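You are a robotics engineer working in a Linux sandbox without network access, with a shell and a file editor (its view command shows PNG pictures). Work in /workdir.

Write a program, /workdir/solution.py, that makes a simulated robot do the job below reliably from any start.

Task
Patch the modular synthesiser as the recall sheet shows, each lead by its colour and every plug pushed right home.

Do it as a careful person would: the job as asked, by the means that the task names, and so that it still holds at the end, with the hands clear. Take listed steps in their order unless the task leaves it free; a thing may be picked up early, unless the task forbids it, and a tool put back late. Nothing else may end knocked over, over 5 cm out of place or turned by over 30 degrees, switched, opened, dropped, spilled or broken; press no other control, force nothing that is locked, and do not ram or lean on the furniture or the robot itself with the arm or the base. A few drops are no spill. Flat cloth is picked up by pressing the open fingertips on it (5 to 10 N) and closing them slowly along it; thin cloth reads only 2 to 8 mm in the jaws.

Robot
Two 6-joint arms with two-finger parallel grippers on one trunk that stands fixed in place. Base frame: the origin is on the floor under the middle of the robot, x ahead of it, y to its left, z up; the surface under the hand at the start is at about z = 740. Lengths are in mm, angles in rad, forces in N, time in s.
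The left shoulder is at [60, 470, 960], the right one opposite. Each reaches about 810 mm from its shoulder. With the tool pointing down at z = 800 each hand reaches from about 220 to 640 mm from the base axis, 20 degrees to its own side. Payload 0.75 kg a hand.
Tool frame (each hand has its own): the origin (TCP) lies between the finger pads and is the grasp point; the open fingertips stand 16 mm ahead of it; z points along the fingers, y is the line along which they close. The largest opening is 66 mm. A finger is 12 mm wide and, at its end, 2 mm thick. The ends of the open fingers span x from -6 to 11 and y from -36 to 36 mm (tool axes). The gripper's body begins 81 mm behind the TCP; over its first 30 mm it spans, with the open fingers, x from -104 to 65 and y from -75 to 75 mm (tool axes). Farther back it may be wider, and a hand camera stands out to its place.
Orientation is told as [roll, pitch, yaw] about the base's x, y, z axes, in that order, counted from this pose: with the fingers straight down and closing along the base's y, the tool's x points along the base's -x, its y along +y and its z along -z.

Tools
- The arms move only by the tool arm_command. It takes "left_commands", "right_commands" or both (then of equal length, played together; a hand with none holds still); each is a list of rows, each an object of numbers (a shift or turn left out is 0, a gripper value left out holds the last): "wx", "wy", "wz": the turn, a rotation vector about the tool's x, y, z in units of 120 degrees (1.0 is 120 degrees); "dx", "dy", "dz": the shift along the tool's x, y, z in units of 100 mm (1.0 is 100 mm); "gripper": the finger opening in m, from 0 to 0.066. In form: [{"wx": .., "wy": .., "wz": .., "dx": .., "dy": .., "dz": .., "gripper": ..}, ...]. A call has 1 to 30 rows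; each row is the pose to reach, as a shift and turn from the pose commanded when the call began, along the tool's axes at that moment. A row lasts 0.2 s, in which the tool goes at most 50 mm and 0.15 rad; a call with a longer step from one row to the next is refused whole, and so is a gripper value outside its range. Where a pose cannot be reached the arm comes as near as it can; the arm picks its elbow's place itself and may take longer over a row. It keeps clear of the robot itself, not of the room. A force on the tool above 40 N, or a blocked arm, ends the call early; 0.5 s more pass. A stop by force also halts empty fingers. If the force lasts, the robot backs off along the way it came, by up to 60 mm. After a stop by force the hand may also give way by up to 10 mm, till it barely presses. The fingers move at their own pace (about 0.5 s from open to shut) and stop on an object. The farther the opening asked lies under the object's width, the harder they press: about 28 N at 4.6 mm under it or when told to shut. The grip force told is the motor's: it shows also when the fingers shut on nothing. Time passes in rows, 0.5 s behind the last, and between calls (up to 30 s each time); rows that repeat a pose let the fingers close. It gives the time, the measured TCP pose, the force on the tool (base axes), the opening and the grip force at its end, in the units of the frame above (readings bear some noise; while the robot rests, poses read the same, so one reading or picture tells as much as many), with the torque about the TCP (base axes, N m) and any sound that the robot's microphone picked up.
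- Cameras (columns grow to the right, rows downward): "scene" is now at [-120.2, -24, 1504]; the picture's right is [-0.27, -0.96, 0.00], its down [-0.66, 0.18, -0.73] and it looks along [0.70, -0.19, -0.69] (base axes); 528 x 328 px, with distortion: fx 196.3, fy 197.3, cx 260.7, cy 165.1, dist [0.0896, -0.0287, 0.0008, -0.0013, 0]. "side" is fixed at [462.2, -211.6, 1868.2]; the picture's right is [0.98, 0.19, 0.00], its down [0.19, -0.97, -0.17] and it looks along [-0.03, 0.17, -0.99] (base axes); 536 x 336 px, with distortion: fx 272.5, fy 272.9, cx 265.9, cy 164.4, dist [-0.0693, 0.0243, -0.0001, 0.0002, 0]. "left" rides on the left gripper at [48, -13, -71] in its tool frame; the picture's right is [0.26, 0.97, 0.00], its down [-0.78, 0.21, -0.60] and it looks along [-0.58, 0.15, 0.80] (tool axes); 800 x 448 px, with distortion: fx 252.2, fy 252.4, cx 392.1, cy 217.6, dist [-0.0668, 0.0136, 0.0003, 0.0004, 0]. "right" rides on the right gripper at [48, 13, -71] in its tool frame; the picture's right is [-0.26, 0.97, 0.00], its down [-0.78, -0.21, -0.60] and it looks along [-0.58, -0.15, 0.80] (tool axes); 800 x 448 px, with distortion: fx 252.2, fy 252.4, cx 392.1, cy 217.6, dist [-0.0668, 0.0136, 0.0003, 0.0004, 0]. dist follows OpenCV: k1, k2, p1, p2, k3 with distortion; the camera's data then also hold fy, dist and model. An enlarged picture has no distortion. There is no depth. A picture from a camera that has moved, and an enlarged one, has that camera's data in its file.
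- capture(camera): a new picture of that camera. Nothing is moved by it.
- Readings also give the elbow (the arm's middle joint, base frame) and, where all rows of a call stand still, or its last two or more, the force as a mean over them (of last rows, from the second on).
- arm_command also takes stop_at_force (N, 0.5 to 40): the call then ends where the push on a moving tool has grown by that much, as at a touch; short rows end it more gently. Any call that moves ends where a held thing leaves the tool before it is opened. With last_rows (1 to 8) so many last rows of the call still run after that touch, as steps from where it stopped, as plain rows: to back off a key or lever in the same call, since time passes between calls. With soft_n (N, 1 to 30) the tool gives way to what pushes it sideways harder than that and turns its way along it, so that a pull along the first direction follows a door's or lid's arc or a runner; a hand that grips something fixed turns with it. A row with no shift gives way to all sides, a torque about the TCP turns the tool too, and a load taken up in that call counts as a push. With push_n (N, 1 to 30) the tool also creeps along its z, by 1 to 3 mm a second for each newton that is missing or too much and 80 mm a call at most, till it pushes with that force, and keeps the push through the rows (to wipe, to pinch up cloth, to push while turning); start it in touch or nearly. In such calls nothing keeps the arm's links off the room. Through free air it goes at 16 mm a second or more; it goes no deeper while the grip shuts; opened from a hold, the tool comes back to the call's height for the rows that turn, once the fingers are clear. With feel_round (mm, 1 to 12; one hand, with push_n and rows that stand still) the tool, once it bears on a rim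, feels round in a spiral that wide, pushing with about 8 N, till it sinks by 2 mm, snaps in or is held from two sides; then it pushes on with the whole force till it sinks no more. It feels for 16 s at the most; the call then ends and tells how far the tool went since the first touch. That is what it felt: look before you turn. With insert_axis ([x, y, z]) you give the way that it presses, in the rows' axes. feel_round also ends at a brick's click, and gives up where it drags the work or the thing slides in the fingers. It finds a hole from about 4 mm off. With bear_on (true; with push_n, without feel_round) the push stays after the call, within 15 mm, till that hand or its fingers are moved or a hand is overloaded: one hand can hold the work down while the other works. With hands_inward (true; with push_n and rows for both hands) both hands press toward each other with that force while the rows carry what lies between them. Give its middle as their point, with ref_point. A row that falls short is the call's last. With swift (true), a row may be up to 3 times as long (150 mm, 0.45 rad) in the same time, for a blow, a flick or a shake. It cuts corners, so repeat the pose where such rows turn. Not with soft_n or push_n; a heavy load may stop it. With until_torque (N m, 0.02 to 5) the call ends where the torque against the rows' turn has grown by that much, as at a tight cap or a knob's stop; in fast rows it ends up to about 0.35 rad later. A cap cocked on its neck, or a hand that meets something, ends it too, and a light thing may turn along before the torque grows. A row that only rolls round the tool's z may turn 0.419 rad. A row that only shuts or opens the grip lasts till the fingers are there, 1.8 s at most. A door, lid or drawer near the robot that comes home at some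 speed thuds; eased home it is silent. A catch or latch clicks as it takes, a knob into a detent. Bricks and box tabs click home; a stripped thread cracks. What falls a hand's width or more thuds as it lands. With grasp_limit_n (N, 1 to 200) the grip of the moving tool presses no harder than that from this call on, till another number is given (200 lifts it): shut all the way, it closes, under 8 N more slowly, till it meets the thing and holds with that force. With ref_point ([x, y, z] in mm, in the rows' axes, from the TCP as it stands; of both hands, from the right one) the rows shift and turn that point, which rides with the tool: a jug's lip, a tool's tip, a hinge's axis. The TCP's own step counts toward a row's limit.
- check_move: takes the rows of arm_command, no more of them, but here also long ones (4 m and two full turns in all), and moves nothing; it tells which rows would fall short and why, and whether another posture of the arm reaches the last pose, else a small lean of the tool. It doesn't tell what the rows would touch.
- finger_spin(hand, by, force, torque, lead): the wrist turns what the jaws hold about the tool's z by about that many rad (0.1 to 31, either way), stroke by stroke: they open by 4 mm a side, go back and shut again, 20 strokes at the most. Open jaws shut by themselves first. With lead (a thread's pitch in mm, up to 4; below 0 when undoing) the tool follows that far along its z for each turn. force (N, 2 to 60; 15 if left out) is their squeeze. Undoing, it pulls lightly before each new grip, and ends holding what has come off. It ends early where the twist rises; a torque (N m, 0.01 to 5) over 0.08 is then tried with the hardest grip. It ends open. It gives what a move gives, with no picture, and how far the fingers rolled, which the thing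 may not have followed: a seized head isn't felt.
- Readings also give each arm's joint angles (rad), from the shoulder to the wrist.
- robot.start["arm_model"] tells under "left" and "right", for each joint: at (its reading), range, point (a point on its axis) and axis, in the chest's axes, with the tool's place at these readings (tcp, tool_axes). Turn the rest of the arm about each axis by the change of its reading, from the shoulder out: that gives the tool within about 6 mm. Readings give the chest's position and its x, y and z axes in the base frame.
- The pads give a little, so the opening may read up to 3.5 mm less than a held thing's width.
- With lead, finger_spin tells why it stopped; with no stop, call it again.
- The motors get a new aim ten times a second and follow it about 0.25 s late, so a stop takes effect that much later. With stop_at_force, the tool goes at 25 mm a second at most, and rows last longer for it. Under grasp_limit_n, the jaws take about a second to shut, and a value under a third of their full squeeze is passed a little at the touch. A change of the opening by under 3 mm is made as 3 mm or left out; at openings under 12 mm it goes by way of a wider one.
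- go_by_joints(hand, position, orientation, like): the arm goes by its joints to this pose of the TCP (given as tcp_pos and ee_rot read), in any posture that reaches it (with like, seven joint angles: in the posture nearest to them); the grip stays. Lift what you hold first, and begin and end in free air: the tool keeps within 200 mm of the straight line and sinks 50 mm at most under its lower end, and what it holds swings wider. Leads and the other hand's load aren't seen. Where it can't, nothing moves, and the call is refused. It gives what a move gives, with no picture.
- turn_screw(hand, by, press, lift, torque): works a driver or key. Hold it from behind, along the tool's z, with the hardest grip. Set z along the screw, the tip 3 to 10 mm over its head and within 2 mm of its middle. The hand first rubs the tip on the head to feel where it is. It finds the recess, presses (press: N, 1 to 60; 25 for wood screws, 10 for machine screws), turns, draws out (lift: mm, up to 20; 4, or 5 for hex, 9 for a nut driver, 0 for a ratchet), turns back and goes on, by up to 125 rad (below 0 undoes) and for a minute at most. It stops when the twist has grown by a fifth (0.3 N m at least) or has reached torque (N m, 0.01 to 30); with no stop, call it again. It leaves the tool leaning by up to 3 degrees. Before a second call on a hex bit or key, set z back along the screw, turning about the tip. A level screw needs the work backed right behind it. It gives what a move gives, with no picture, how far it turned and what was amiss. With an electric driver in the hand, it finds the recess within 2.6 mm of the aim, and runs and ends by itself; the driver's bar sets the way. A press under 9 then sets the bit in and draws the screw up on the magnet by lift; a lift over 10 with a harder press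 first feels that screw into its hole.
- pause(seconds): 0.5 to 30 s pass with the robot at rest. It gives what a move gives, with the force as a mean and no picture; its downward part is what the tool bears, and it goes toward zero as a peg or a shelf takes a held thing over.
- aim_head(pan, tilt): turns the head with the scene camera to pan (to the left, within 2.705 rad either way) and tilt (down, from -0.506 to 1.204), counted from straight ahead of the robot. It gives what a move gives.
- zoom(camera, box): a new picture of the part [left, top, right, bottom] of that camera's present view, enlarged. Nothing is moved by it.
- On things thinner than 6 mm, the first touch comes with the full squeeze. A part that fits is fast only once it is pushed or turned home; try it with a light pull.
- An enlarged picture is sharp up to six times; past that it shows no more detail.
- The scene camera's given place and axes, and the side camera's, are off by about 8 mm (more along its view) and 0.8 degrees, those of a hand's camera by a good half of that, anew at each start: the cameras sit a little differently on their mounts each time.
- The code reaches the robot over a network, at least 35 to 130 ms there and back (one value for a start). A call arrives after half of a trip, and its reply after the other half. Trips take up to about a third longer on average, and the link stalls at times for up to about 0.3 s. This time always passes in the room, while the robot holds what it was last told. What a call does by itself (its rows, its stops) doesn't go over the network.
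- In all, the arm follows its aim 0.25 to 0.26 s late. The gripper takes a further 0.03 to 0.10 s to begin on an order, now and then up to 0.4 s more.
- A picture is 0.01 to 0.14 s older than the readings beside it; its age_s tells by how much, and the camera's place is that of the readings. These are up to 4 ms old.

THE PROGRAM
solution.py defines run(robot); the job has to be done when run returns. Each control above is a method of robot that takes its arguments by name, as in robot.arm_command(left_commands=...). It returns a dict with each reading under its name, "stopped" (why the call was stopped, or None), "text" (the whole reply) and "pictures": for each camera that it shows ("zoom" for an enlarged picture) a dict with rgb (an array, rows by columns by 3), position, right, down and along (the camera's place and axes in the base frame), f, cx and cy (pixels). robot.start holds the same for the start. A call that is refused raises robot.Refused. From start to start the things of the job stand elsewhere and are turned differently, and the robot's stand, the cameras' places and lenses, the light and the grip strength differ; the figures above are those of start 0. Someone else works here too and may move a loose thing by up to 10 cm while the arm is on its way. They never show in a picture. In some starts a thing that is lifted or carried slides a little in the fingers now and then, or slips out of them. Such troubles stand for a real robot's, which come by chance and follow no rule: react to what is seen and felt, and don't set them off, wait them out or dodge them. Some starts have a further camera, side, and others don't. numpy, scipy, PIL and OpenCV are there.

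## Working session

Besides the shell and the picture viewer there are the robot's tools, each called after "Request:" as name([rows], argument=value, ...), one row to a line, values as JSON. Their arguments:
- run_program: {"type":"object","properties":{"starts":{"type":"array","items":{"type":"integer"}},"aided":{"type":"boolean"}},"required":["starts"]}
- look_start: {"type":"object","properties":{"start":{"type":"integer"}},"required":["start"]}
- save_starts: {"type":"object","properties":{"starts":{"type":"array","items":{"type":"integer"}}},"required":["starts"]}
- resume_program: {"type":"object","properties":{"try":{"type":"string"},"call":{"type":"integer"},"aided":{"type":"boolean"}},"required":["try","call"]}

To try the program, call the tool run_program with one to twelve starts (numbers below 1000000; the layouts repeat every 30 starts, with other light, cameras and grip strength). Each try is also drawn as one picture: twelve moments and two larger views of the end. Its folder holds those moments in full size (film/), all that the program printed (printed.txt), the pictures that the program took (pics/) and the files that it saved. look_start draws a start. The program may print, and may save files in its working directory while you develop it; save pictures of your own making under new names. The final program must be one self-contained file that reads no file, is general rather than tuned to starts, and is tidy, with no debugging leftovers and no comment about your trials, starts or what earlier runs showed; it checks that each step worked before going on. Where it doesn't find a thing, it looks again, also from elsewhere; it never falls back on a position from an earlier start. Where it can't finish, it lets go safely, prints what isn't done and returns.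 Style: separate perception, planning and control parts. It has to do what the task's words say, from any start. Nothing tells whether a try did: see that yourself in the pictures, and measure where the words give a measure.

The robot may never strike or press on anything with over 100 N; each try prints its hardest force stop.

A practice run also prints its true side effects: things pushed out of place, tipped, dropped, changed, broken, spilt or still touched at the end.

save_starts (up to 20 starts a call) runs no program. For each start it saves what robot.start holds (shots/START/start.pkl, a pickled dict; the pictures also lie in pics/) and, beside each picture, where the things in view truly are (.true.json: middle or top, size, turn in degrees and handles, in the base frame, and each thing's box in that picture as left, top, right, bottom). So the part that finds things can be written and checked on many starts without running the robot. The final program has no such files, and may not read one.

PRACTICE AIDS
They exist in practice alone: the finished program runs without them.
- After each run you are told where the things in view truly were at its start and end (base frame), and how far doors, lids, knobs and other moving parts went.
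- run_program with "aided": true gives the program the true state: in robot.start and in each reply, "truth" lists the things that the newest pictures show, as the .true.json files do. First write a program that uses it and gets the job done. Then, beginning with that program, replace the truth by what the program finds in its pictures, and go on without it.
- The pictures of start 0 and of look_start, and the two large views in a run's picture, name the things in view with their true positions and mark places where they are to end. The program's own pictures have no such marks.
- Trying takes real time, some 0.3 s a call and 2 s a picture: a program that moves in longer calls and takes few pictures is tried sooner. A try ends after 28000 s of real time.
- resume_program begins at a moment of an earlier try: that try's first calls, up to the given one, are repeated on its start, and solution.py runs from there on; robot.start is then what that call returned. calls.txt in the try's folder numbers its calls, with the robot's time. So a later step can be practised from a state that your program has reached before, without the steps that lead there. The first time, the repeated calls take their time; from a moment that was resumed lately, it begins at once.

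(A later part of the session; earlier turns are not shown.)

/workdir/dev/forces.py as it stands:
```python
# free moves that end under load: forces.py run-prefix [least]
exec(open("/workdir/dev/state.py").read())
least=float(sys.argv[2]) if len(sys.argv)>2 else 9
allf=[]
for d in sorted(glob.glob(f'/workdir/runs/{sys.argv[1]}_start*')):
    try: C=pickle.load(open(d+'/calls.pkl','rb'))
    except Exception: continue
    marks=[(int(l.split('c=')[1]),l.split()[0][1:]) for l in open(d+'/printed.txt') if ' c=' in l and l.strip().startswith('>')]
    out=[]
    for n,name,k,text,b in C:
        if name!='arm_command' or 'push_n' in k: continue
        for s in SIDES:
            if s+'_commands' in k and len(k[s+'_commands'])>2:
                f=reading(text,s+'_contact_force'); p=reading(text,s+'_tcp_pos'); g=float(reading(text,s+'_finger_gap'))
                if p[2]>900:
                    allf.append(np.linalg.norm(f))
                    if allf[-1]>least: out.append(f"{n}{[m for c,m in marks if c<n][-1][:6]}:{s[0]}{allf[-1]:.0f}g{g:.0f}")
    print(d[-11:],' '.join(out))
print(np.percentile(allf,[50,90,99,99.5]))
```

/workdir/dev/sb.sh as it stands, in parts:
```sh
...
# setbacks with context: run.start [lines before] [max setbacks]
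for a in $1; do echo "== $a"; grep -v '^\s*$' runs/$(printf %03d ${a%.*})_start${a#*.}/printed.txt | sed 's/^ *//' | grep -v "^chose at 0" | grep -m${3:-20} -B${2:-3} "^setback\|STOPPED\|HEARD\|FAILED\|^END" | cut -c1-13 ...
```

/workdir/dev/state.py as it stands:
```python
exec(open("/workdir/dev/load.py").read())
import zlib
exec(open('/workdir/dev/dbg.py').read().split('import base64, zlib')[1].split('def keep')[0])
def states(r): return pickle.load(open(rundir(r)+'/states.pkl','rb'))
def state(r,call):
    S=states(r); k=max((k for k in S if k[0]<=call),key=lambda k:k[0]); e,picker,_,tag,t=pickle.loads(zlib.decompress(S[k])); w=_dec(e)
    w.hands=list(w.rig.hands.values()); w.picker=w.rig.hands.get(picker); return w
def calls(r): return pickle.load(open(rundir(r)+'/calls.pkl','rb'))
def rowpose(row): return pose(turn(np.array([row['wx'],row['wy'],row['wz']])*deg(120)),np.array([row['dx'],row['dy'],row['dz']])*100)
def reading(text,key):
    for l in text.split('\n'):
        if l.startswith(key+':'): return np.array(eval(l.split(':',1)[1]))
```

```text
                                                                                                                                                                                                                                                                                                                                                                                                                                                                                                                                                                                                                                                                                                                                                                                                                                                                                                                                                                                                                                                                                                                                                                                                                                                                                                                                                                            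                                                                                                                                                                                                                                                                                                                                                                                                                                                                                                                                                                                                                                                                                                                                                                                                                                                                                                                                                                                                                                                                                                                    
seated 12 t 1632.7 real 2748

start 80: the program ran to its end; ended at 1161 s after 768 calls; force stops 0; side effects: none; picture: runs/050_start80/film.png
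truly, at the start (base frame, mm): yellow patch lead middle [416.0, 380.0, 743.0]; yellow patch plug middle [543.0, 402.0, 747.0], turned 90.0 degrees; yellow patch plug middle [543.0, 357.0, 747.0], turned 90.0 degrees; white patch lead middle [475.0, -264.0, 744.0]; white patch plug middle [603.0, -260.0, 747.0], turned 77.0 degrees; white patch plug middle [596.0, -304.0, 747.0], turned 84.0 degrees; blue patch lead middle [313.0, 240.0, 743.0]; blue patch plug middle [415.0, 317.0, 747.0], turned 117.0 degrees; blue patch plug middle [436.0, 276.0, 747.0], turned 117.0 degrees; green patch lead middle [487.0, -212.0, 744.0]; green patch plug middle [585.0, -130.0, 747.0], turned 122.0 degrees; green patch plug middle [603.0, -162.0, 747.0], turned 122.0 degrees; red patch lead middle [386.0, 525.0, 743.0]; red patch plug middle [512.0, 542.0, 747.0], turned 87.0 degrees; red patch plug middle [510.0, 497.0, 747.0], turned 87.0 degrees; purple patch lead middle [302.0, -390.0, 743.0]
truly, at the end (base frame, mm): yellow patch lead middle [533.0, 149.0, 915.0]; yellow patch plug middle [495.0, 190.0, 808.0], turned -117.0 degrees; yellow patch plug middle [485.0, 135.0, 808.0], turned 110.0 degrees; white patch lead middle [472.0, 106.0, 912.0]; white patch plug middle [465.0, 25.0, 808.0], turned 93.0 degrees; white patch plug middle [452.0, 197.0, 808.0], turned 88.0 degrees; blue patch lead middle [448.0, 50.0, 885.0]; blue patch plug middle [403.0, -78.0, 808.0], turned 105.0 degrees; blue patch plug middle [442.0, 143.0, 808.0], turned -162.0 degrees; green patch lead middle [439.0, 16.0, 842.0]; green patch plug middle [475.0, 80.0, 808.0], turned -123.0 degrees; green patch plug middle [413.0, -23.0, 808.0], turned -155.0 degrees; red patch lead middle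 [373.0, -15.0, 873.0]; red patch plug middle [423.0, 32.0, 808.0], turned 69.0 degrees; red patch plug middle [455.0, -30.0, 808.0], turned 14.0 degrees; purple patch lead middle [437.0, -38.0, 861.0]
.5], 13: [1.9], 11: [3.5], 12: [2.7]} {12: np.int64(0)}
END 1160.9 []
                                                                                                                                                                                                                                                                                                                                                                                                                                                                                                                                                                                                                                                                                                                                                                                                                                                                                                                                                                                                                                                                                                                                                                                                                                                                                                                                                                                                                                                                                                                                                                                                                                                                                                                                                                                                                                                                                                                                                                                                                                                                                                                                                                                                                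                                                                                                                                                                                                                                                                                
seated 12 t 1160.9 real 2006

start 73: the program ran to its end; ended at 1284 s after 822 calls; force stops 0; side effects: none; picture: runs/050_start73/film.png
truly, at the start (base frame, mm): yellow patch lead middle [486.0, 335.0, 744.0]; yellow patch plug middle [616.0, 356.0, 747.0], turned 93.0 degrees; yellow patch plug middle [607.0, 326.0, 747.0], turned 93.0 degrees; white patch lead middle [323.0, -295.0, 744.0]; white patch plug middle [443.0, -334.0, 747.0], turned 55.0 degrees; white patch plug middle [435.0, -347.0, 747.0], turned 75.0 degrees; blue patch lead middle [518.0, 281.0, 744.0]; blue patch plug middle [641.0, 250.0, 747.0], turned 68.0 degrees; blue patch plug middle [624.0, 210.0, 747.0], turned 66.0 degrees; green patch lead middle [424.0, -303.0, 749.0]; green patch plug middle [536.0, -245.0, 747.0], turned -60.0 degrees; green patch plug middle [545.0, -288.0, 747.0], turned -85.0 degrees; red patch lead middle [380.0, 505.0, 743.0]; red patch plug middle [504.0, 475.0, 747.0], turned 66.0 degrees; red patch plug middle [486.0, 434.0, 747.0], turned 66.0 degrees; purple patch lead middle [508.0, -384.0, 743.0]
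truly, at the end (base frame, mm): yellow patch lead middle [452.0, 146.0, 853.0]; yellow patch plug middle [487.0, 137.0, 808.0], turned 54.0 degrees; yellow patch plug middle [477.0, 82.0, 808.0], turned 105.0 degrees; white patch lead middle [436.0, 58.0, 925.0]; white patch plug middle [444.0, 144.0, 808.0], turned 92.0 degrees; white patch plug middle [459.0, -29.0, 808.0], turned -13.0 degrees; blue patch lead middle [383.0, -26.0, 904.0]; blue patch plug middle [435.0, 88.0, 808.0], turned 86.0 degrees; blue patch plug middle [398.0, -133.0, 808.0], turned -99.0 degrees; green patch lead middle [394.0, -1.0, 838.0]; green patch plug middle [468.0, 26.0, 808.0], turned 75.0 degrees; green patch plug middle [407.0, -77.0, 808.0], turned 131.0 degrees; red patch lead middle [404.0, -68.0, 903.0]; red patch plug middle [417.0, -22.0, 808.0], turned 131.0 degrees; red patch plug middle [450.0, -84.0, 808.0], turned 46.0 degrees; purple patch lead middle [427.0, -91.0, 905.0]
 11: [3.4], 12: [0.6], 3: [4.9, 0.6], 13: [0.8]} {6: 0}
END 1283.7 []
                                                                                                                                                                                                                                                                                                                                                                                                                                                                                                                                                                                                                                                                                                                                                                                                                                                                                                                                                                                                                                                                                                                                                                                                                                                                                                                                                                                         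                                                                                                                                                                                                                                                                                                                                                                                                                                                                                                                                                                                                                                                                                                                                                                                                                                                                                                                                                                                                                                                                                                       
seated 12 t 1283.7 real 2207

start 98: the program ran to its end; ended at 1162 s after 762 calls; force stops 0; side effects: none; picture: runs/050_start98/film.png
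truly, at the start (base frame, mm): yellow patch lead middle [472.0, 217.0, 743.0]; yellow patch plug middle [587.0, 273.0, 747.0], turned 106.0 degrees; yellow patch plug middle [600.0, 230.0, 747.0], turned 106.0 degrees; white patch lead middle [383.0, -393.0, 743.0]; white patch plug middle [506.0, -361.0, 747.0], turned 94.0 degrees; white patch plug middle [510.0, -406.0, 747.0], turned 94.0 degrees; blue patch lead middle [367.0, 171.0, 744.0]; blue patch plug middle [480.0, 235.0, 747.0], turned 105.0 degrees; blue patch plug middle [494.0, 183.0, 747.0], turned 106.0 degrees; green patch lead middle [456.0, -227.0, 743.0]; green patch plug middle [582.0, -249.0, 747.0], turned 70.0 degrees; green patch plug middle [566.0, -291.0, 747.0], turned 70.0 degrees; red patch lead middle [267.0, 484.0, 743.0]; red patch plug middle [386.0, 439.0, 747.0], turned 59.0 degrees; red patch plug middle [363.0, 400.0, 747.0], turned 59.0 degrees; purple patch lead middle [302.0, -551.0, 743.0]
truly, at the end (base frame, mm): yellow patch lead middle [546.0, 93.0, 926.0]; yellow patch plug middle [517.0, 48.0, 808.0], turned -4.0 degrees; yellow patch plug middle [534.0, 101.0, 808.0], turned 139.0 degrees; white patch lead middle [512.0, 37.0, 880.0]; white patch plug middle [494.0, 115.0, 808.0], turned -53.0 degrees; white patch plug middle [481.0, -58.0, 808.0], turned -75.0 degrees; blue patch lead middle [454.0, -33.0, 893.0]; blue patch plug middle [405.0, -151.0, 808.0], turned 120.0 degrees; blue patch plug middle [476.0, 61.0, 808.0], turned 159.0 degrees; green patch lead middle [459.0, -51.0, 903.0]; green patch plug middle [423.0, -98.0, 808.0], turned -62.0 degrees; green patch plug middle [499.0, -5.0, 808.0], turned -103.0 degrees; red patch lead middle [497.0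, -66.0, 885.0]; red patch plug middle [464.0, -112.0, 808.0], turned 38.0 degrees; red patch plug middle [441.0, -45.0, 808.0], turned 80.0 degrees; purple patch lead middle [408.0, -125.0, 931.0]
.9], 3: [4.0], 13: [3.4], 11: [4.0], 12: [-0.1]} {2: 0}
END 1161.6 []
                                                                                                                                                                                                                                                                                                                                                                                                                                                                                                                                                                                                                                                                                                                                                                                                                                                                                                                                                                                                                                                                                                                                                                                                                                                                                                                                                                                                                                                                                                                                                                                                                                                                                                                                                                                                                                                                                                                                                                                                                                                                                                                                                                                                                    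                                                                                                                                                                                                                                                                            
seated 12 t 1161.6 real 1890

start 99: the program ran to its end; ended at 1276 s after 788 calls; force stops 0; side effects: none; picture: runs/050_start99/film.png
truly, at the start (base frame, mm): yellow patch lead middle [343.0, 341.0, 743.0]; yellow patch plug middle [471.0, 356.0, 747.0], turned 87.0 degrees; yellow patch plug middle [468.0, 311.0, 747.0], turned 87.0 degrees; white patch lead middle [513.0, -233.0, 743.0]; white patch plug middle [639.0, -210.0, 747.0], turned 90.0 degrees; white patch plug middle [639.0, -255.0, 747.0], turned 90.0 degrees; blue patch lead middle [467.0, 95.0, 743.0]; blue patch plug middle [573.0, 167.0, 747.0], turned 115.0 degrees; blue patch plug middle [591.0, 126.0, 747.0], turned 115.0 degrees; green patch lead middle [343.0, -260.0, 743.0]; green patch plug middle [470.0, -238.0, 747.0], turned 86.0 degrees; green patch plug middle [468.0, -282.0, 747.0], turned 90.0 degrees; red patch lead middle [445.0, 434.0, 743.0]; red patch plug middle [571.0, 454.0, 747.0], turned 89.0 degrees; red patch plug middle [570.0, 409.0, 747.0], turned 89.0 degrees; purple patch lead middle [525.0, -349.0, 743.0]
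truly, at the end (base frame, mm): yellow patch lead middle [396.0, 93.0, 841.0]; yellow patch plug middle [429.0, 92.0, 808.0], turned 104.0 degrees; yellow patch plug middle [426.0, 148.0, 808.0], turned 97.0 degrees; white patch lead middle [394.0, 84.0, 845.0]; white patch plug middle [436.0, -20.0, 808.0], turned -175.0 degrees; white patch plug middle [383.0, 145.0, 808.0], turned -87.0 degrees; blue patch lead middle [401.0, -36.0, 887.0]; blue patch plug middle [400.0, -134.0, 808.0], turned -105.0 degrees; blue patch plug middle [386.0, 89.0, 808.0], turned 171.0 degrees; green patch lead middle [368.0, -3.0, 839.0]; green patch plug middle [433.0, 36.0, 808.0], turned -109.0 degrees; green patch plug middle [397.0, -78.0, 808.0], turned -47.0 degrees; red patch lead middle [362.0, -90.0, 854.0]; red patch plug middle [393.0, -22.0, 808.0], turned 102.0 degrees; red patch plug middle [440.0, -76.0, 808.0], turned 31.0 degrees; purple patch lead middle [392.0, -122.0, 931.0]
 13: [3.1], 11: [1.2], 12: [1.7]} {10: 0, 13: 0, 12: 0}
END 1276.0 []
                                                                                                                                                                                                                                                                                                                                                                                                                                                                                                                                                                                                                                                                                                                                                                                                                                                                                                                                                                                                                                                                                                                                                                                                                                                                                                                                                                                   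                                                                                                                                                                                                                                                                                                                                                                                                                                                                                                                                                                                                                                                                                                                                                                                                                                                                                                                                                                                                                                                                                                             
seated 12 t 1276.0 real 2258

start 102: the program ran to its end; ended at 1845 s after 1329 calls; force stops 0; side effects: leanto pencil was pushed out of place; picture: runs/050_start102/film.png
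truly, at the start (base frame, mm): yellow patch lead middle [468.0, 372.0, 743.0]; yellow patch plug middle [592.0, 402.0, 747.0], turned 94.0 degrees; yellow patch plug middle [595.0, 357.0, 747.0], turned 94.0 degrees; white patch lead middle [416.0, -291.0, 743.0]; white patch plug middle [540.0, -260.0, 747.0], turned 94.0 degrees; white patch plug middle [543.0, -305.0, 747.0], turned 94.0 degrees; blue patch lead middle [433.0, 293.0, 743.0]; blue patch plug middle [559.0, 316.0, 747.0], turned 90.0 degrees; blue patch plug middle [559.0, 271.0, 747.0], turned 90.0 degrees; green patch lead middle [498.0, -108.0, 743.0]; green patch plug middle [626.0, -116.0, 747.0], turned 76.0 degrees; green patch plug middle [615.0, -160.0, 747.0], turned 76.0 degrees; red patch lead middle [328.0, 550.0, 743.0]; red patch plug middle [441.0, 491.0, 747.0], turned 52.0 degrees; red patch plug middle [414.0, 456.0, 747.0], turned 52.0 degrees; purple patch lead middle [539.0, -200.0, 743.0]
truly, at the end (base frame, mm): yellow patch lead middle [519.0, 176.0, 906.0]; yellow patch plug middle [482.0, 130.0, 809.0], turned 86.0 degrees; yellow patch plug middle [480.0, 186.0, 808.0], turned -170.0 degrees; white patch lead middle [444.0, 99.0, 850.0]; white patch plug middle [437.0, 185.0, 808.0], turned -93.0 degrees; white patch plug middle [485.0, 18.0, 808.0], turned -74.0 degrees; blue patch lead middle [466.0, 16.0, 898.0]; blue patch plug middle [445.0, -95.0, 808.0], turned 127.0 degrees; blue patch plug middle [439.0, 128.0, 808.0], turned 156.0 degrees; green patch lead middle [621.0, -189.0, 743.0]; green patch plug middle [593.0, -74.0, 750.0], turned 103.0 degrees; green patch plug middle [800.0, -299.0, 747.0], turned 53.0 degrees; red patch lead middle [473.0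, 20.0, 924.0]; red patch plug middle [442.0, 17.0, 808.0], turned 151.0 degrees; red patch plug middle [487.0, -38.0, 808.0], turned 21.0 degrees; purple patch lead middle [445.0, -61.0, 933.0]
ntimeError('too many setbacks') ['run:2589', 'job:2586', 'work:2485']
                                                                                                                                                                                                                                                                                                                                                                                                                                                                                                                                                                                                                                                                                                                                                                                                                                                                                                                                                                                                                                                                                                                                                                                                                                                                                                                                                                                                                                                                                                                                                                                                                                                                                                                                                                                                                                                                                                                                                                                                                                                                                                                                                                                                                       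                                                                                                                                                                                                                                                                         
seated 10 t 1843.8 real 2543

start 88: the program ran to its end; ended at 807 s after 539 calls; force stops 1, the hardest at 55 N; side effects: modular yellow lead b is still touched; modular yellow lead a is still touched; picture: runs/050_start88/film.png
truly, at the start (base frame, mm): yellow patch lead middle [495.0, 140.0, 743.0]; yellow patch plug middle [588.0, 230.0, 747.0], turned 125.0 degrees; yellow patch plug middle [612.0, 192.0, 747.0], turned 123.0 degrees; white patch lead middle [367.0, -381.0, 743.0]; white patch plug middle [492.0, -358.0, 747.0], turned 90.0 degrees; white patch plug middle [492.0, -403.0, 747.0], turned 90.0 degrees; blue patch lead middle [292.0, 250.0, 744.0]; blue patch plug middle [417.0, 278.0, 747.0], turned 85.0 degrees; blue patch plug middle [418.0, 231.0, 747.0], turned 93.0 degrees; green patch lead middle [423.0, -218.0, 743.0]; green patch plug middle [548.0, -244.0, 747.0], turned 70.0 degrees; green patch plug middle [531.0, -286.0, 747.0], turned 67.0 degrees; red patch lead middle [413.0, 281.0, 743.0]; red patch plug middle [520.0, 351.0, 747.0], turned 113.0 degrees; red patch plug middle [537.0, 310.0, 747.0], turned 113.0 degrees; purple patch lead middle [315.0, -457.0, 743.0]
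truly, at the end (base frame, mm): yellow patch lead middle [596.0, 70.0, 1015.0]; yellow patch plug middle [581.0, -51.0, 1126.0], turned 38.0 degrees; yellow patch plug middle [544.0, 181.0, 929.0], turned -154.0 degrees; white patch lead middle [367.0, -386.0, 743.0]; white patch plug middle [489.0, -398.0, 747.0], turned 72.0 degrees; white patch plug middle [491.0, -413.0, 747.0], turned 85.0 degrees; blue patch lead middle [405.0, 354.0, 745.0]; blue patch plug middle [523.0, 393.0, 747.0], turned 91.0 degrees; blue patch plug middle [536.0, 345.0, 747.0], turned 97.0 degrees; green patch lead middle [413.0, -77.0, 922.0]; green patch plug middle [363.0, -125.0, 808.0], turned 157.0 degrees; green patch plug middle [468.0, -67.0, 808.0], turned -83.0 degrees; red patch lead middle [429.0, 396.0, 743.0]; red patch plug middle [557.0, 404.0, 747.0], turned 86.0 degrees; red patch plug middle [551.0, 367.0, 747.0], turned 84.0 degrees; purple patch lead middle [315.0, -457.0, 743.0]
any setbacks') ['run:2589', 'job:2586', 'work:2486', 'patch_lead:2434']
                                                                                                                                                                                                                                                                                                                                                                                                                                                                                                                                                                                                                                                                                                                                                                                                                                                                                                                                                                                                                                                                                                                                                                                                                                                                                                                                                                              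                                                                                                                                                                                                                                                                                                                                                                                                                                                                                                                                                                                                                                                                                                                                                                                                                                                                                                                                                                                                                                                                                                                  
seated 2 t 802.3 real 1243

start 62: the program ran to its end; ended at 1316 s after 783 calls; force stops 0; side effects: none; picture: runs/050_start62/film.png
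truly, at the start (base frame, mm): yellow patch lead middle [316.0, 280.0, 743.0]; yellow patch plug middle [442.0, 303.0, 747.0], turned 90.0 degrees; yellow patch plug middle [442.0, 257.0, 747.0], turned 90.0 degrees; white patch lead middle [456.0, -287.0, 746.0]; white patch plug middle [573.0, -255.0, 747.0], turned 62.0 degrees; white patch plug middle [552.0, -294.0, 747.0], turned 62.0 degrees; blue patch lead middle [379.0, 202.0, 743.0]; blue patch plug middle [506.0, 190.0, 747.0], turned 75.0 degrees; blue patch plug middle [494.0, 146.0, 747.0], turned 75.0 degrees; green patch lead middle [333.0, -256.0, 743.0]; green patch plug middle [460.0, -253.0, 747.0], turned 81.0 degrees; green patch plug middle [453.0, -297.0, 747.0], turned 85.0 degrees; red patch lead middle [308.0, 405.0, 743.0]; red patch plug middle [435.0, 395.0, 747.0], turned 75.0 degrees; red patch plug middle [423.0, 351.0, 747.0], turned 75.0 degrees; purple patch lead middle [338.0, -448.0, 743.0]
truly, at the end (base frame, mm): yellow patch lead middle [330.0, 70.0, 929.0]; yellow patch plug middle [326.0, 27.0, 808.0], turned 33.0 degrees; yellow patch plug middle [314.0, 82.0, 808.0], turned -178.0 degrees; white patch lead middle [261.0, -18.0, 832.0]; white patch plug middle [350.0, -83.0, 808.0], turned -106.0 degrees; white patch plug middle [272.0, 72.0, 808.0], turned -55.0 degrees; blue patch lead middle [331.0, -88.0, 913.0]; blue patch plug middle [332.0, -201.0, 808.0], turned -141.0 degrees; blue patch plug middle [284.0, 18.0, 808.0], turned 153.0 degrees; green patch lead middle [338.0, -49.0, 844.0]; green patch plug middle [338.0, -28.0, 808.0], turned -141.0 degrees; green patch plug middle [320.0, -147.0, 808.0], turned -60.0 degrees; red patch lead middle [306.0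, -175.0, 871.0]; red patch plug middle [308.0, -92.0, 808.0], turned 113.0 degrees; red patch plug middle [362.0, -137.0, 808.0], turned 36.0 degrees; purple patch lead middle [305.0, -223.0, 885.0]
: [5.9, 4.3, 2.9], 13: [-0.6], 11: [3.1], 12: [0.8]} {}
END 1315.3 []
                                                                                                                                                                                                                                                                                                                                                                                                                                                                                                                                                                                                                                                                                                                                                                                                                                                                                                                                                                                                                                                                                                                                                                                                                                                                                                                                                                                                                                                                                                                                                                                                                                                                                                                                                                                                                                                                                                                                                                                                                                                                                                                                                                                                                  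                                                                                                                                                                                                                                                                              
seated 12 t 1315.3 real 2150

start 70: the program ran to its end; ended at 1367 s after 904 calls; force stops 0; side effects: none; picture: runs/050_start70/film.png
truly, at the start (base frame, mm): yellow patch lead middle [324.0, 340.0, 743.0]; yellow patch plug middle [452.0, 344.0, 747.0], turned 82.0 degrees; yellow patch plug middle [446.0, 299.0, 747.0], turned 82.0 degrees; white patch lead middle [417.0, -331.0, 743.0]; white patch plug middle [543.0, -307.0, 747.0], turned 90.0 degrees; white patch plug middle [542.0, -352.0, 747.0], turned 90.0 degrees; blue patch lead middle [443.0, 196.0, 743.0]; blue patch plug middle [551.0, 236.0, 747.0], turned 119.0 degrees; blue patch plug middle [573.0, 197.0, 747.0], turned 119.0 degrees; green patch lead middle [457.0, -217.0, 743.0]; green patch plug middle [567.0, -152.0, 747.0], turned 90.0 degrees; green patch plug middle [567.0, -197.0, 747.0], turned 90.0 degrees; red patch lead middle [403.0, 481.0, 743.0]; red patch plug middle [530.0, 490.0, 747.0], turned 84.0 degrees; red patch plug middle [525.0, 446.0, 747.0], turned 84.0 degrees; purple patch lead middle [513.0, -313.0, 744.0]
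truly, at the end (base frame, mm): yellow patch lead middle [482.0, 80.0, 900.0]; yellow patch plug middle [430.0, 50.0, 808.0], turned 31.0 degrees; yellow patch plug middle [434.0, 106.0, 808.0], turned 96.0 degrees; white patch lead middle [385.0, 23.0, 849.0]; white patch plug middle [391.0, 109.0, 808.0], turned -94.0 degrees; white patch plug middle [424.0, -61.0, 808.0], turned -40.0 degrees; blue patch lead middle [358.0, -50.0, 894.0]; blue patch plug middle [375.0, -171.0, 808.0], turned 23.0 degrees; blue patch plug middle [387.0, 53.0, 808.0], turned -134.0 degrees; green patch lead middle [432.0, -106.0, 844.0]; green patch plug middle [427.0, -5.0, 808.0], turned -61.0 degrees; green patch plug middle [378.0, -115.0, 809.0], turned -57.0 degrees; red patch lead middle [428.0, -59.0, 918.0]; red patch plug middle [421.0, -117.0, 808.0], turned 19.0 degrees; red patch plug middle [381.0, -59.0, 809.0], turned 122.0 degrees; purple patch lead middle [366.0, -162.0, 929.0]
.0, 4.8, 1.7, 3.3], 11: [3.4], 12: [3.6]} {13: 0, 7: 0}
END 1367.0 []
                                                                                                                                                                                                                                                                                                                                                                                                                                                                                                                                                                                                                                                                                                                                                                                                                                                                                                                                                                                                                                                                                                                                                                                                                                                                                                                                                                                   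                                                                                                                                                                                                                                                                                                                                                                                                                                                                                                                                                                                                                                                                                                                                                                                                                                                                                                                                                                                                                                                                                                             
seated 12 t 1367.0 real 2292

start 60: the program ran to its end; ended at 1336 s after 858 calls; force stops 0; side effects: none; picture: runs/050_start60/film.png
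truly, at the start (base frame, mm): yellow patch lead middle [496.0, 216.0, 743.0]; yellow patch plug middle [605.0, 281.0, 747.0], turned 108.0 degrees; yellow patch plug middle [629.0, 224.0, 747.0], turned 102.0 degrees; white patch lead middle [424.0, -382.0, 743.0]; white patch plug middle [550.0, -355.0, 747.0], turned 92.0 degrees; white patch plug middle [551.0, -400.0, 747.0], turned 92.0 degrees; blue patch lead middle [412.0, 184.0, 744.0]; blue patch plug middle [533.0, 229.0, 747.0], turned 101.0 degrees; blue patch plug middle [539.0, 184.0, 747.0], turned 99.0 degrees; green patch lead middle [370.0, -286.0, 743.0]; green patch plug middle [496.0, -264.0, 747.0], turned 89.0 degrees; green patch plug middle [496.0, -309.0, 747.0], turned 89.0 degrees; red patch lead middle [363.0, 387.0, 743.0]; red patch plug middle [489.0, 408.0, 747.0], turned 89.0 degrees; red patch plug middle [488.0, 363.0, 747.0], turned 89.0 degrees; purple patch lead middle [317.0, -510.0, 743.0]
truly, at the end (base frame, mm): yellow patch lead middle [523.0, 68.0, 920.0]; yellow patch plug middle [484.0, 38.0, 808.0], turned -105.0 degrees; yellow patch plug middle [477.0, 93.0, 808.0], turned 152.0 degrees; white patch lead middle [485.0, 23.0, 845.0]; white patch plug middle [500.0, -73.0, 808.0], turned -69.0 degrees; white patch plug middle [434.0, 88.0, 808.0], turned -52.0 degrees; blue patch lead middle [464.0, -80.0, 880.0]; blue patch plug middle [473.0, -190.0, 808.0], turned 62.0 degrees; blue patch plug middle [442.0, 32.0, 808.0], turned 154.0 degrees; green patch lead middle [531.0, -87.0, 835.0]; green patch plug middle [465.0, -134.0, 808.0], turned -88.0 degrees; green patch plug middle [492.0, -18.0, 808.0], turned 9.0 degrees; red patch lead middle [509.0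, -67.0, 914.0]; red patch plug middle [508.0, -128.0, 808.0], turned 17.0 degrees; red patch plug middle [458.0, -79.0, 808.0], turned 155.0 degrees; purple patch lead middle [471.0, -210.0, 866.0]
12: [0.2], 3: [3.1], 13: [-0.8], 0: [2.2], 2: [2.4]} {}
END 1335.9 []
                                                                                                                                                                                                                                                                                                                                                                                                                                                                                                                                                                                                                                                                                                                                                                                                                                                                                                                                                                                                                                                                                                                                                                                                                                                                                                                                                                                                                                                                                                                                                                                                                                                                                                                                                                                                                                                                                                                                                                                                                                                                                                                                                                                                                   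                                                                                                                                                                                                                                                                             
seated 12 t 1335.9 real 2567
```

```bash
cd /workdir && for s in 77 85 86 80 73 98 99 102 88 62 70 60; do echo "$s: $(grep '^setback' runs/050_start$s/printed.txt | sed 's/^setback: //' | cut -c1-58 | uniq -c | sed 's/^ *//' | tr '\n' ';')"; done; python3 dev/forces.py 050 9
```

```text
77: 1 the right hand got a poor grip on the red plug;
85: 4 the left hand got a poor grip on the yellow plug;3 the right hand got a poor grip on the yellow plug;3 no clear way was found;1 the left hand does not hold the yellow plug;1 the yellow plug was not seen to hang still;1 the white plug was not drawn out of OSCILLATOR PITCH;1 the right hand got a poor grip on the white plug;1 the white plug did not go home in OSCILLATOR PITCH;
86: 14 the purple plug does not show in the right hand;
80: 1 the left hand got a poor grip on the green plug;1 the right hand got a poor grip on the red plug;1 the synthesiser has been shifted;
73: 1 the right hand got a poor grip on the yellow plug;1 the left hand got a poor grip on the blue plug;1 the right hand got a poor grip on the blue plug;
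98: 1 the right hand got a poor grip on the white plug;1 the left hand got a poor grip on the white plug;1 the synthesiser has been shifted;
99: 1 the white plug did not go home in CLOCK HALF;1 the right hand got a poor grip on the red plug;1 the right hand can't reach [ 219.   73. 1119.];
102: 1 the right hand does not hold the green plug;1 the synthesiser has been shifted;8 no posture was found to pick up the green lead;1 the left hand got a poor grip on the purple plug;1 the purple plug does not find the hole;3 no posture was found to pick up the green lead;
88: 1 the yellow lead is caught under the synthesiser;1 the synthesiser has been shifted;6 the yellow lead is caught under the synthesiser;1 a free move was cut short (stopped in row 18 (left hand): ;1 the synthesiser has been shifted;1 a free move was cut short (stopped in row 30 (left hand): ;1 the synthesiser has been shifted;1 a free move was cut short (stopped in row 21 (left hand): ;2 the synthesiser has been shifted;
62: 1 the synthesiser has been shifted;1 the right hand got a poor grip on the purple plug;
70: 2 the green lead is caught under the synthesiser;1 a free move was cut short (stopped in row 6 (right hand): ;1 the synthesiser has been shifted;1 the left hand got a poor grip on the blue plug;1 the blue plug is not where the right hand looked for it;
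60: 1 the blue plug did not go home in ENVELOPE OUT;1 the yellow plug did not go home in ENVELOPE GATE;1 the synthesiser has been shifted;1 the yellow plug did not go home in ENVELOPE GATE;
50_start102 
050_start60 
050_start62 278insert:r21g24
050_start70 239insert:r24g24
050_start73 
050_start77 
050_start80 
050_start85 
050_start86 
050_start88 460drag_f:l24g12 478hand_o:l9g12
050_start98 550lift:l11g5
050_start99 
[2.82 4.89 6.59 6.89]
```

```bash
cd /workdir && wc -l src/*.py && ls runs | tail -20 && cat dev/mk.sh
```

```text
   125 src/a_head.py
    89 src/b_arm.py
    87 src/c_view.py
   247 src/d_panel.py
   285 src/e_plug.py
    59 src/f_sheet.py
   174 src/k_room.py
   252 src/l_plan.py
   203 src/m_rig.py
   213 src/n_job.py
   520 src/o_hands.py
   250 src/p_job.py
  2504 total
049_start51
049_start52
049_start53
049_start54
049_start55
049_start56
049_start57
049_start59
050_start102
050_start60
050_start62
050_start70
050_start73
050_start77
050_start80
050_start85
050_start86
050_start88
050_start98
050_start99
#!/bin/bash
cd /workdir; cat src/*.py dev/dbg.py ${1:+dev/$1.py} > solution.py; python3 -m py_compile solution.py && wc -l solution.py
```

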